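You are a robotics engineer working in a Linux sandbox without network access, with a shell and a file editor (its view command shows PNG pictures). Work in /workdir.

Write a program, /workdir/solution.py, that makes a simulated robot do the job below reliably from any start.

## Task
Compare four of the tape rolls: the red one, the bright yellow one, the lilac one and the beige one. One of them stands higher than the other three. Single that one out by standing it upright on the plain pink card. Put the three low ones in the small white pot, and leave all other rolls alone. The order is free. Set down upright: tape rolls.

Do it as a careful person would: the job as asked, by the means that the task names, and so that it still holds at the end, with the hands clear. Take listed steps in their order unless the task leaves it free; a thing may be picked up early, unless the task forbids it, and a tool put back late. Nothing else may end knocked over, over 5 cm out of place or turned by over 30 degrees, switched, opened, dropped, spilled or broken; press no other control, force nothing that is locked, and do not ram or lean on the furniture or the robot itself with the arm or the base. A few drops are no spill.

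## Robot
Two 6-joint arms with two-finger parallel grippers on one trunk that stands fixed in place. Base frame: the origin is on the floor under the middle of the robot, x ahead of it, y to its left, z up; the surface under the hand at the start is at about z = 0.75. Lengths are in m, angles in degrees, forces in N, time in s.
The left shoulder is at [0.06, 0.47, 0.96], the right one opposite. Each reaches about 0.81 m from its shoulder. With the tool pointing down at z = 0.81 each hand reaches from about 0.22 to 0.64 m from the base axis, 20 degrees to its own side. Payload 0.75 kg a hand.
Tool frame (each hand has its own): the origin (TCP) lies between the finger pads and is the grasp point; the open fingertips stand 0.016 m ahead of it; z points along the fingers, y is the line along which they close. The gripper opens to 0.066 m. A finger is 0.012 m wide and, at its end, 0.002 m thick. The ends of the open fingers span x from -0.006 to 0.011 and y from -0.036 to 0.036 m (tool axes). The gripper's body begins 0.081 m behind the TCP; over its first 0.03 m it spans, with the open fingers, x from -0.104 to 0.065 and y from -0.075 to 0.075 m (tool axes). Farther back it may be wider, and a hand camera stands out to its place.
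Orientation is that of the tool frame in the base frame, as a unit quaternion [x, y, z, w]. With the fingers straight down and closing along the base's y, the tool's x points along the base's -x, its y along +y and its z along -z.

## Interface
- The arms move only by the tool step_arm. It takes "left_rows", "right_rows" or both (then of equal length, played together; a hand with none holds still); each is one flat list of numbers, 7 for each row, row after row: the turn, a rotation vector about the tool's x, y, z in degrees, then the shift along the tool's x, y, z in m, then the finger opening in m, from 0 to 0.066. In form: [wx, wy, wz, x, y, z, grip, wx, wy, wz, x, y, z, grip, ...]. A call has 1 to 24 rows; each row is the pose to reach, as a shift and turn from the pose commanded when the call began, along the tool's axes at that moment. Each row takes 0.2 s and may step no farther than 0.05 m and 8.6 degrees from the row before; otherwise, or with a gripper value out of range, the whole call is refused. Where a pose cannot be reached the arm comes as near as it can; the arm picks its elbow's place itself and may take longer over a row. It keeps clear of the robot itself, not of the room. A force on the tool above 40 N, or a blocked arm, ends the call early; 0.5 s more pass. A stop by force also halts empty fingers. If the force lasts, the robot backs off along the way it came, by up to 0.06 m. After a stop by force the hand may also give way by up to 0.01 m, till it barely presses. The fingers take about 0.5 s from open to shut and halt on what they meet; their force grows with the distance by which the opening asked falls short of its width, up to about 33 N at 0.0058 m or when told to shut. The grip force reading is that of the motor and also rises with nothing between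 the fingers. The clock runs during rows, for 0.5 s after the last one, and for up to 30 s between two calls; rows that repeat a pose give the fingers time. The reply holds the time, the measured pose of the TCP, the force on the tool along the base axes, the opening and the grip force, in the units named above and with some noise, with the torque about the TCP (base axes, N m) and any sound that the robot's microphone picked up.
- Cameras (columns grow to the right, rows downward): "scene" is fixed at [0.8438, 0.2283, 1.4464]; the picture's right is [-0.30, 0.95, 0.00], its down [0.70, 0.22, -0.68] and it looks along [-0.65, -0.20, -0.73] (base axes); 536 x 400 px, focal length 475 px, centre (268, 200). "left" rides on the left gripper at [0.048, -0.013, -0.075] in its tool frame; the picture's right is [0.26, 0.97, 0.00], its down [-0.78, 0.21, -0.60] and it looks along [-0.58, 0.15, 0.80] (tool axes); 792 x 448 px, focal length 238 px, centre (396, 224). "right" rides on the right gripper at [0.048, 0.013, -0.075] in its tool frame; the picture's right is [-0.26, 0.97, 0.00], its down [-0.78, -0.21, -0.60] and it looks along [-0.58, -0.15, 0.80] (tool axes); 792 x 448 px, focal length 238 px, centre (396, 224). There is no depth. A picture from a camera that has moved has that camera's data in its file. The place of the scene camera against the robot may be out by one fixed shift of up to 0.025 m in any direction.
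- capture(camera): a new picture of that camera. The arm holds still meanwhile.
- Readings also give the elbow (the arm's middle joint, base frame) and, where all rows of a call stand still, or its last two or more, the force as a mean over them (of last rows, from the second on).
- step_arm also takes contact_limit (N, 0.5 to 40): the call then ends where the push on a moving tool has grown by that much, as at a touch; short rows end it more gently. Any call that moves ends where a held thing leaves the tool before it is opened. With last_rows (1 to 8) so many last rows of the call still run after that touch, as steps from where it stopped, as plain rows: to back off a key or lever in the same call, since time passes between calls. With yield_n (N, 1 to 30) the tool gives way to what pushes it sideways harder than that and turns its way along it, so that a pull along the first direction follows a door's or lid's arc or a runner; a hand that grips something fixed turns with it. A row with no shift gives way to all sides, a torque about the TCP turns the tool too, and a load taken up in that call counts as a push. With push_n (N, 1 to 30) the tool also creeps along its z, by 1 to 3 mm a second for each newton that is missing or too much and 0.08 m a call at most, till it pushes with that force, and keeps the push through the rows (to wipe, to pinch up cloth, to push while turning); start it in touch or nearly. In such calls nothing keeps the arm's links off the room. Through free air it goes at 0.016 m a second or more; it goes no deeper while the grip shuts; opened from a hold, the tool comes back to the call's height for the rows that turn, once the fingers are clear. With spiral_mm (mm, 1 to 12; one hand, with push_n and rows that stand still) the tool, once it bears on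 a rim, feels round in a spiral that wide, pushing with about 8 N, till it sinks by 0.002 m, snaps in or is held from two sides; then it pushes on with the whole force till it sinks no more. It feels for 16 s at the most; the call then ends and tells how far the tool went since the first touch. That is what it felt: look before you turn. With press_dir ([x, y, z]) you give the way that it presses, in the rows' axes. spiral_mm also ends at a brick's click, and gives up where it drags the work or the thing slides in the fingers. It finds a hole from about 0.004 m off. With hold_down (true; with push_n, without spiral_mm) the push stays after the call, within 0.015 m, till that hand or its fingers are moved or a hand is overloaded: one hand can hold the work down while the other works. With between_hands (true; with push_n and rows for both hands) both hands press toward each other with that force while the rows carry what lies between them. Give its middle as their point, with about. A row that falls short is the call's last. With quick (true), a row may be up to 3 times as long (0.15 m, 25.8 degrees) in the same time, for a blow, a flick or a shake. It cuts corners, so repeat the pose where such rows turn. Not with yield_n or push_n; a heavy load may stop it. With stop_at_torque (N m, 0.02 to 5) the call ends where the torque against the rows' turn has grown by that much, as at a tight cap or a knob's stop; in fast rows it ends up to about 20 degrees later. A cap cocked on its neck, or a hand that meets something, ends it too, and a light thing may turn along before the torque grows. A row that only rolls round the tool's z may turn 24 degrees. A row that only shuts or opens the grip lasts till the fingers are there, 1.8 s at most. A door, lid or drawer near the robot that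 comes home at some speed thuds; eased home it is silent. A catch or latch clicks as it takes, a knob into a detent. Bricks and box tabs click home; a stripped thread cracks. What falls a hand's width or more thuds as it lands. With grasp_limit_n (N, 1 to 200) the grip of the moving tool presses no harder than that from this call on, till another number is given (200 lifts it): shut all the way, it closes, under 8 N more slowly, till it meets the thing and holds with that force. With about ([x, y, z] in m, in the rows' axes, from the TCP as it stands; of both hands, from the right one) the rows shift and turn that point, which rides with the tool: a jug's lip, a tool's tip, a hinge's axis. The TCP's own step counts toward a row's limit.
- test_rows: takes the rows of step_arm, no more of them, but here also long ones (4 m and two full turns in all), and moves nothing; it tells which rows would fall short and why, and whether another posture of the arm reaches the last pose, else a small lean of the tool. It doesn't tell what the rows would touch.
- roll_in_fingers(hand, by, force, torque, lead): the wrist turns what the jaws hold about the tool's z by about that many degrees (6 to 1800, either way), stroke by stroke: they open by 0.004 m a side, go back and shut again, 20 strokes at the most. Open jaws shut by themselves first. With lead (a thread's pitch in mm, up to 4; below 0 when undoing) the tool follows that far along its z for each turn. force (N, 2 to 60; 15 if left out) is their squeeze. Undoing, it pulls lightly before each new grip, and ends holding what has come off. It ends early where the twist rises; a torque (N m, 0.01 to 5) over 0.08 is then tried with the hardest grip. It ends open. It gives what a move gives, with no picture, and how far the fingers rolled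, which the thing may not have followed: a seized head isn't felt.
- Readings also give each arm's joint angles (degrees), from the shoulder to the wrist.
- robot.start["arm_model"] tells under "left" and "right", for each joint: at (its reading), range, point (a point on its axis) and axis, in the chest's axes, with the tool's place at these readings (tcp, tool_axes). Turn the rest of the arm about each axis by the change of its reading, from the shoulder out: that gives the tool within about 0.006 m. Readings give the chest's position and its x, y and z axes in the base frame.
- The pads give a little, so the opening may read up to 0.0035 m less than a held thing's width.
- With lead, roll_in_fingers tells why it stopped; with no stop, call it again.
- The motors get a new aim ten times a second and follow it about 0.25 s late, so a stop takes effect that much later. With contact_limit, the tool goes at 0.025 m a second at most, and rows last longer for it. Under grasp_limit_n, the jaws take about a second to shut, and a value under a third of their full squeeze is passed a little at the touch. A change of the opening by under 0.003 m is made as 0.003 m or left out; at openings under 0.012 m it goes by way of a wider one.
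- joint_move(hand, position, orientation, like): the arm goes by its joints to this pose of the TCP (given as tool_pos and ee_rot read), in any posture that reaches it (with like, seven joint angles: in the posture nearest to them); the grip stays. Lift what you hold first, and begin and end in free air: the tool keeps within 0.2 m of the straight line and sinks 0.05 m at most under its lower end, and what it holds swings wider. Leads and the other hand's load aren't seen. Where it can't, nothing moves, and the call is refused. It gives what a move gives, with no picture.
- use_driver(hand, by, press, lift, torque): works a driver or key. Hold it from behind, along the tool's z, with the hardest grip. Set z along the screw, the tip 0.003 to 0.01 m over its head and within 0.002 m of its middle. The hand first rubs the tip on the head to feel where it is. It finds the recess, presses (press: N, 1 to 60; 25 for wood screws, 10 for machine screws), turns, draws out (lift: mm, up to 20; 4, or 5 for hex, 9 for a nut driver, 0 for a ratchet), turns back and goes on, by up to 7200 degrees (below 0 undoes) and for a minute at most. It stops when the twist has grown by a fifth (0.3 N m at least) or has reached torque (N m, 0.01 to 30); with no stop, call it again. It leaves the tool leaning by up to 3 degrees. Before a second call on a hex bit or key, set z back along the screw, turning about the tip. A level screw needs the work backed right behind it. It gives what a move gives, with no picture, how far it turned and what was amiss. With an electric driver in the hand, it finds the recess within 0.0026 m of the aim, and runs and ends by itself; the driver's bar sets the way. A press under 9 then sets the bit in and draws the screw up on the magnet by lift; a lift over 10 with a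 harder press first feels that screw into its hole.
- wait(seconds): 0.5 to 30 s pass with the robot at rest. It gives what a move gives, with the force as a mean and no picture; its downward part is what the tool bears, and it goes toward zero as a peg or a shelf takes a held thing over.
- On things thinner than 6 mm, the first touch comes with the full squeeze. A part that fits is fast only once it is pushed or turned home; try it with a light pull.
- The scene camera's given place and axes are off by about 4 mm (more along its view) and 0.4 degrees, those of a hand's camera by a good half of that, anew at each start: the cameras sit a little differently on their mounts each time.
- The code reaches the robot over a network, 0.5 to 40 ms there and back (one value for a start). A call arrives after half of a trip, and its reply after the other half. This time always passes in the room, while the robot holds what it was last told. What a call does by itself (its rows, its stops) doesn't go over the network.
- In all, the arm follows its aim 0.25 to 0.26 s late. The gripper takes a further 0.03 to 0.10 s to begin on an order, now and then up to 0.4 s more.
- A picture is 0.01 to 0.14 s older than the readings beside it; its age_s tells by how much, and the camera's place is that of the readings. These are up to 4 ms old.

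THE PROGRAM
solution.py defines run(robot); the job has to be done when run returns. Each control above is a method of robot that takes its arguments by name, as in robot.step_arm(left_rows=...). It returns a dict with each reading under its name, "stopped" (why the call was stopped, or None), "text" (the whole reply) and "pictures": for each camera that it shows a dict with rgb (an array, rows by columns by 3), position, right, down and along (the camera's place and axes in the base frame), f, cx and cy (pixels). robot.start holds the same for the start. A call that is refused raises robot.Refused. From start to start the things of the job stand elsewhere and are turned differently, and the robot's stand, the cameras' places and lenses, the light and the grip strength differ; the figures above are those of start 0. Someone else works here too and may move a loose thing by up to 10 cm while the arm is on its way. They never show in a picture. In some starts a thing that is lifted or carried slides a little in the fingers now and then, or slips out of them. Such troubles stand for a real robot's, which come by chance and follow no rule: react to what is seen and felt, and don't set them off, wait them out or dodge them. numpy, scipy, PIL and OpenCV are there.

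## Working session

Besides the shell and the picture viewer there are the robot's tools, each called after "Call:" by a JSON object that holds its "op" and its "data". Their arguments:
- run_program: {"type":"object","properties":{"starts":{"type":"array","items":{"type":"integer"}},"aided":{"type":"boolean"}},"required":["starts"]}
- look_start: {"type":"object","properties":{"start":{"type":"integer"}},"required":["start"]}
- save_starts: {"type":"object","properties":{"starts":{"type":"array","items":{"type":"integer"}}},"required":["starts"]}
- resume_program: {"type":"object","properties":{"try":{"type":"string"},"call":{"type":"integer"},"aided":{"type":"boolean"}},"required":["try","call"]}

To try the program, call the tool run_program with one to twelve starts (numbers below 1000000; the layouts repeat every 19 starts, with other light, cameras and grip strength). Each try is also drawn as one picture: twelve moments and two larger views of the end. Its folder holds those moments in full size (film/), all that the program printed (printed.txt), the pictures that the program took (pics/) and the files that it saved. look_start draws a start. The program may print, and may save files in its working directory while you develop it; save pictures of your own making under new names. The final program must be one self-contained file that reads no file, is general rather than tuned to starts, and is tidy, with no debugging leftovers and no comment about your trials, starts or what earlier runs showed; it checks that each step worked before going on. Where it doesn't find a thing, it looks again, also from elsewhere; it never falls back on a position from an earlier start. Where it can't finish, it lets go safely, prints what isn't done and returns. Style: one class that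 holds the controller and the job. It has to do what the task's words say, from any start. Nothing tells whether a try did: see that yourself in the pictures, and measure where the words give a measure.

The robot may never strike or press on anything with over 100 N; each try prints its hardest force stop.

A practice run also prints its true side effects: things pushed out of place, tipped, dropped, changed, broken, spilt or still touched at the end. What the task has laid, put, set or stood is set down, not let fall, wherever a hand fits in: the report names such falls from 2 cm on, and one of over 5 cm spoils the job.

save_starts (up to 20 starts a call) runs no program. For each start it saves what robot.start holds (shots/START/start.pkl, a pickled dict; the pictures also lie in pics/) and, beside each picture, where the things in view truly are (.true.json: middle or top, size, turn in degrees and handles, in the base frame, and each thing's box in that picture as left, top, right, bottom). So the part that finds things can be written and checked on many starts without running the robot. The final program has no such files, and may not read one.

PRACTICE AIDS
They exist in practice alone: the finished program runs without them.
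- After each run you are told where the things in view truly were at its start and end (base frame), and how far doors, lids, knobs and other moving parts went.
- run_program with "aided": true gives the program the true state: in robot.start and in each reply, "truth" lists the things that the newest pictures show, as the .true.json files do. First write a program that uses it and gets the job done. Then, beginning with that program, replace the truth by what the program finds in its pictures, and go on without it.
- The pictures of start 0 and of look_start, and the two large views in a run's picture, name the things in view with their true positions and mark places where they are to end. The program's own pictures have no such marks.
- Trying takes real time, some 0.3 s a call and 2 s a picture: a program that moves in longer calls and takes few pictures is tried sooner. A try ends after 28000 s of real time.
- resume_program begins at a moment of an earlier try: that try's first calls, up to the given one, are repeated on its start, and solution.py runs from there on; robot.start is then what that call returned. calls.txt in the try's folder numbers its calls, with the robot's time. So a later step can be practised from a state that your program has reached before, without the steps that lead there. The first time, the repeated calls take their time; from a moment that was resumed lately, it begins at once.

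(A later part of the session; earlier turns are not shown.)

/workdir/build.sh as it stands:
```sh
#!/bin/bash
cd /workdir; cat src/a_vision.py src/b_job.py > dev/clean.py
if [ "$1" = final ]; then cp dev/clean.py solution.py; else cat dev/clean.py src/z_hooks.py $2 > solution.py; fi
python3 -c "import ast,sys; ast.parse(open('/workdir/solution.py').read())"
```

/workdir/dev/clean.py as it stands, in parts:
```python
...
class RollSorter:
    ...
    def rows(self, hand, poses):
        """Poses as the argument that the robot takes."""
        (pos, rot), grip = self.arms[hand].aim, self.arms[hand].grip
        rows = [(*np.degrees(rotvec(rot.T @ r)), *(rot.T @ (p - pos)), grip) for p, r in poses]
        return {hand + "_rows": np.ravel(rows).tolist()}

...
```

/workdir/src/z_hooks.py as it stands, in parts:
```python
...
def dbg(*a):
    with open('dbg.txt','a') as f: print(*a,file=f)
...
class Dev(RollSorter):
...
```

View /workdir/pics/a.png

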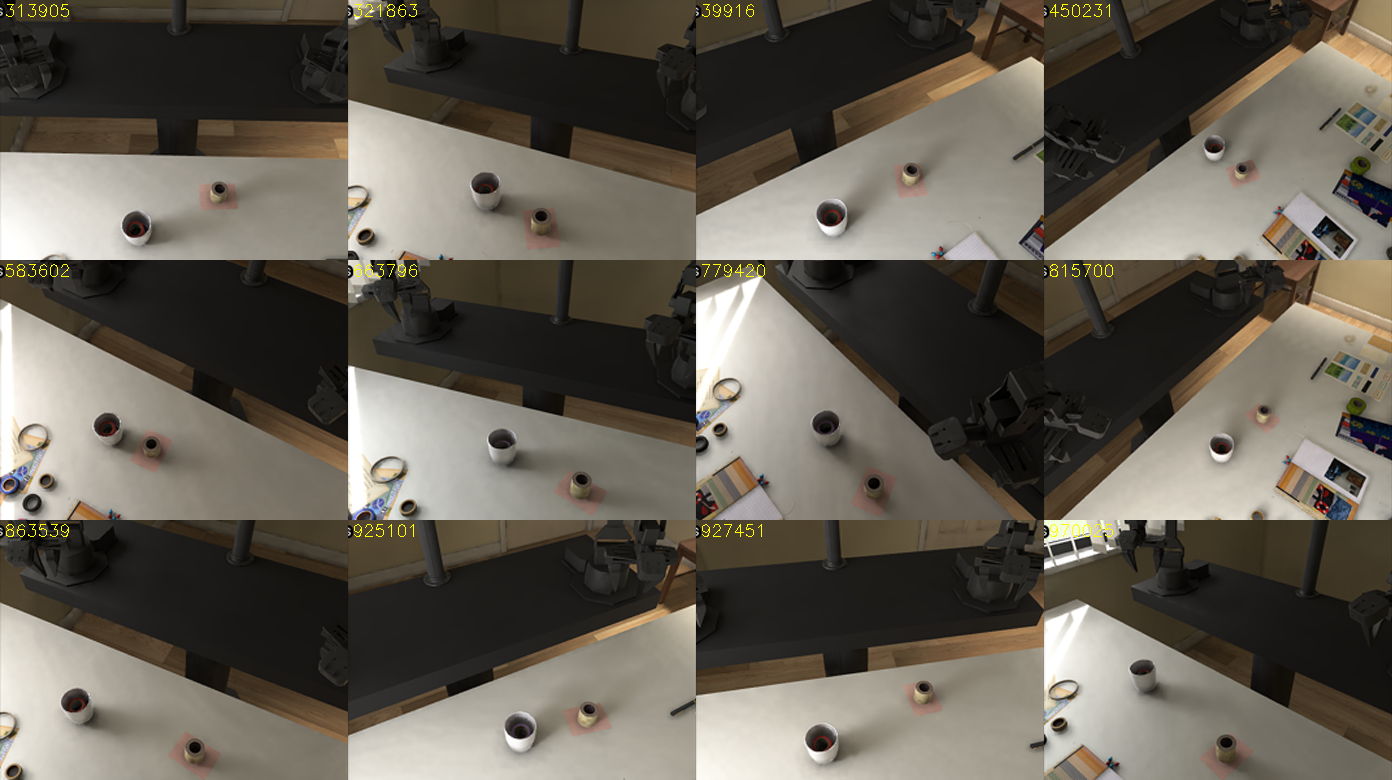

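View /workdir/runs/024_start321863/film.png

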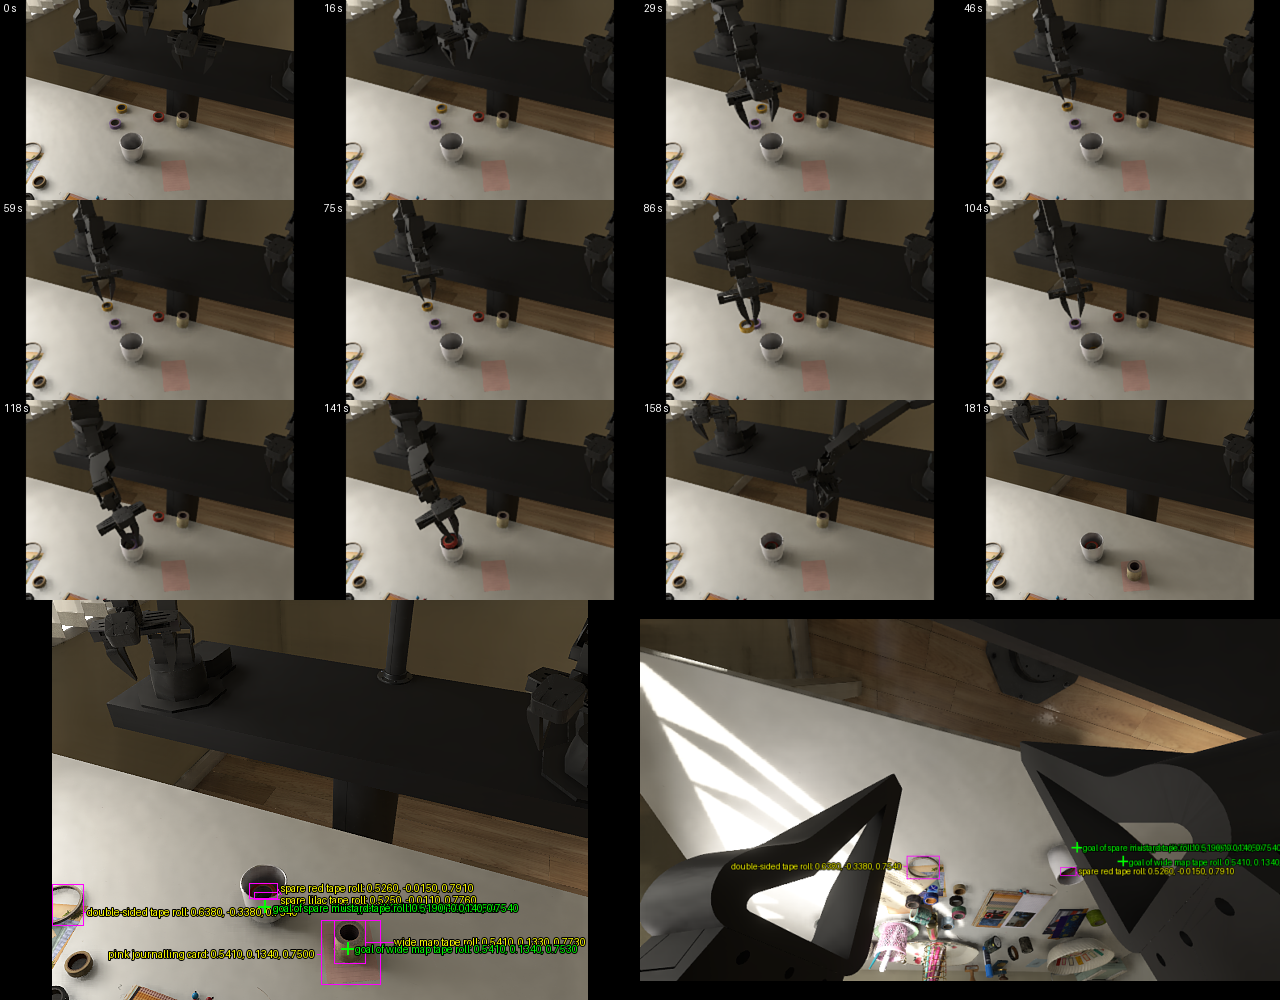

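```bash
cd /workdir && cat > dev/x_short.py <<'EOF'


_send=Dev.send
def send(s,h,aims):
    try: _send(s,h,aims)
    except RuntimeError:
        p,R=aims[-1]; dbg('SHORT aim',p,'lean %.0f'%np.degrees(np.arccos(-R[2,2])),'joints',s.state[h+'_joint angles'],[l for l in s.state['text'].split('\n') if 'reach' in l])
        dbg('SHORT test',s.robot.test_rows(**s.rows(h,[aims[-1]]))['text'][:400].replace('\n',' | '))
        raise
Dev.send=send
EOF
./build.sh dev dev/x_short.py
```

```text
(no output)
```

Call:
{"op": "run_program", "data": {"starts": [321863], "aided": true}}

```text
start 321863: the program ran to its end; ended at 167 s after 140 calls; force stops 0; side effects: none; picture: runs/025_start321863/film.png
truly, at the start (base frame, m): wide map tape roll middle [0.329, 0.092, 0.772], turned 3.0 degrees; pink journalling card middle [0.54, 0.135, 0.75], turned 116.0 degrees; spare red tape roll middle [0.333, -0.001, 0.757], turned 133.0 degrees; spare lilac tape roll middle [0.425, -0.135, 0.757], turned -92.0 degrees; spare mustard tape roll middle [0.343, -0.153, 0.757], turned 132.0 degrees; small white pot middle [0.521, -0.014, 0.785], turned 160.0 degrees; curl of backing paper middle [0.666, 0.062, 0.753], its own corners [[0.695, 0.072, 0.75], [0.647, 0.035, 0.75], [0.647, 0.035, 0.756], [0.695, 0.072, 0.756]], 77% lying open; pen cap middle [0.599, 0.34, 0.756], turned -88.0 degrees
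truly, at the end (base frame, m): wide map tape roll middle [0.541, 0.132, 0.773], turned -8.0 degrees; pink journalling card middle [0.54, 0.135, 0.75], turned 116.0 degrees; spare red tape roll middle [0.529, -0.013, 0.791], turned 133.0 degrees; white cup top [0.521, -0.014, 0.754], turned 161.0 degrees; spare lilac tape roll middle [0.527, -0.014, 0.776], turned -74.0 degrees; pen cap middle [0.599, 0.34, 0.756], turned -88.0 degrees; black journal pen middle [0.597, 0.394, 0.755], turned -88.0 degrees; double-sided tape roll middle [0.638, -0.338, 0.754], turned 177.0 degrees
truly, parts that move: bead page marker turns from -100 (shut) to 100 (open) degrees: 0.4 at the start, 0.4 to 0.4 on the way, 0.4 at the end; bead page marker turns from -100 (shut) to 100 (open) degrees: 0.4 at the start, 0.4 to 0.4 on the way, 0.4 at the end; squared page turns from 0 (shut) to 180 (open) degrees: 180 at the start, 180 to 180 on the way, 180 at the end; journal front cover turns from 0 (shut) to 180 (open) degrees: 180 at the start, 180 to 180 on the way, 180 at the end; checked page turns from 0 (shut) to 180 (open) degrees: -0 at the start, -0 to -0 on the way, -0 at the end; tea-stained page turns from 0 (shut) to 180 (open) degrees: -0 at the start, -0 to -0 on the way, -0 at the end; blue page turns from 0 (shut) to 180 (open) degrees: -0 at the start, -0 to -0 on the way, -0 at the end; bead page marker turns from -100 (shut) to 100 (open) degrees: 0.4 at the start, 0.4 to 0.4 on the way, 0.4 at the end
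Heights in mm: lilac 15, red 15, yellow 15, beige 45
Trouble with the yellow roll: the yellow does not keep still.
```

```bash
cd /workdir && ./build.sh final && md5sum solution.py && grep -h -B2 "SHORT\|PLAN yellow" runs/025_start321863/dbg.txt | sed 's/  */ /g;s/\[ /[/g' | cut -c1-420 | head -30
```

```text
a7d721565f6e29878076cdebdaabaeb8  solution.py
PRINT Heights in mm: lilac 15, red 15, yellow 15, beige 45
=== BRING yellow pot 0
PLAN yellow right lean 30 side -1.0 pot [0.5219 -0.0003 0.8199] cpu 0.06
--
 PIC 16 right call 41
 find yellow [0.3455 -0.1445 0.7599] h 0.0152 match 0.87 seen 1.00 col 1.00 dT [2.5 8.5 -5.1] skew [0.2 3.8 2.4] cpu 0.09
PLAN yellow right lean 28 side -1.0 pot [0.5193 -0.0041 0.8199] cpu 0.05
```

```bash
cd /workdir && md5sum solution.py dev/final_v2.py && python3 -m py_compile solution.py && wc -l solution.py && grep -nE "^class |^def |^import |^from |open\(|truth|pickle|\.save\(|imwrite" solution.py
```

```text
a7d721565f6e29878076cdebdaabaeb8  solution.py
a7d721565f6e29878076cdebdaabaeb8  dev/final_v2.py
1015 solution.py
2:from contextlib import suppress
3:from copy import deepcopy
4:from functools import partial
5:from itertools import product
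6:from types import SimpleNamespace
8:import cv2
9:import numpy as np
10:from scipy.spatial.transform import Rotation
44:def turn(vector):
48:def rotvec(matrix):
52:def unit(v):
56:def apart(a, b):
61:def circle(n, axis=UP):
67:def attitude(yaw, lean):
72:def finger(width, side, depths):
81:def fingers(width, depths):
85:def knuckle(width, side):
90:def foot(thing):
94:def lean_of(hold):
99:def outline(thing):
105:def project(view, points):
110:def sample(image, pixels):
115:def hide(view, body):
121:def camera_axes(picture):
125:def make_view(picture, eye, axes, hidden=()):
143:def grid(middle, half, z):
149:def overhead(view, middle, half, z):
156:def likeness(view, rgb, name):
166:def share_of_colour(view, points, name):
172:def ring_candidates(view, name, middle, half, z):
195:def find_edges(view, points, tangents, outward, kinds, tint, reach):
219:def pixel_slopes(view, points, normal):
225:def robust_step(jac, miss, trust, window, prior, aim):
236:def contour(view, name, top, axis, height):
261:def fit(view, name, top, height, axis=UP, tilt=0.01, floor=0.02, rise=1e-4, reach=0.004):
285:def best_fit(view, name, guesses, height, enough=0.8, **freedom):
295:def find_card(view, middle, half, hidden):
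316:def mount_error(view, width):
340:class RollSorter:
1014:def run(robot):
```

```bash
cd /workdir && ls runs | tail -20 && for d in runs/024_*; do echo "== $d"; cat $d/printed.txt; done
```

```text
023_start47011
023_start480021
023_start555555
023_start58203
023_start690013
023_start777001
023_start999983
024_start313905
024_start321863
024_start39916
024_start450231
024_start583602
024_start663796
024_start779420
024_start815700
024_start863539
024_start925101
024_start927451
024_start970025
025_start321863
== runs/024_start313905
Heights in mm: lilac 14, red 15, yellow 15, beige 44
== runs/024_start321863
Heights in mm: lilac 15, red 15, yellow 15, beige 45
Trouble with the yellow roll: the right hand fell short of its aim.
Trouble with the yellow roll: the right hand fell short of its aim.
== runs/024_start39916
Heights in mm: lilac 14, red 15, yellow 16, beige 44
== runs/024_start450231
Heights in mm: red 14, lilac 15, yellow 15, beige 45
== runs/024_start583602
Heights in mm: lilac 14, red 15, yellow 15, beige 45
== runs/024_start663796
Heights in mm: red 14, lilac 15, yellow 15, beige 44
== runs/024_start779420
Heights in mm: lilac 15, red 15, yellow 16, beige 45
== runs/024_start815700
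Heights in mm: red 14, yellow 15, lilac 15, beige 44
== runs/024_start863539
Heights in mm: red 15, lilac 15, yellow 16, beige 44
== runs/024_start925101
Heights in mm: lilac 15, red 15, yellow 15, beige 44
== runs/024_start927451
Heights in mm: red 14, lilac 14, yellow 15, beige 44
Trouble with the yellow roll: the fingertips did not pass the top of the yellow roll.
== runs/024_start970025
Heights in mm: lilac 14, red 15, yellow 15, beige 45
```

```bash
cd /workdir && cat runs/*/printed.txt | grep "^Heights in mm" | awk '{print $(NF-1)}' | sort | uniq -c; echo; cat runs/025_start321863/printed.txt | head -20
```

```text
     86 beige

Heights in mm: lilac 15, red 15, yellow 15, beige 45
Trouble with the yellow roll: the yellow does not keep still.
```

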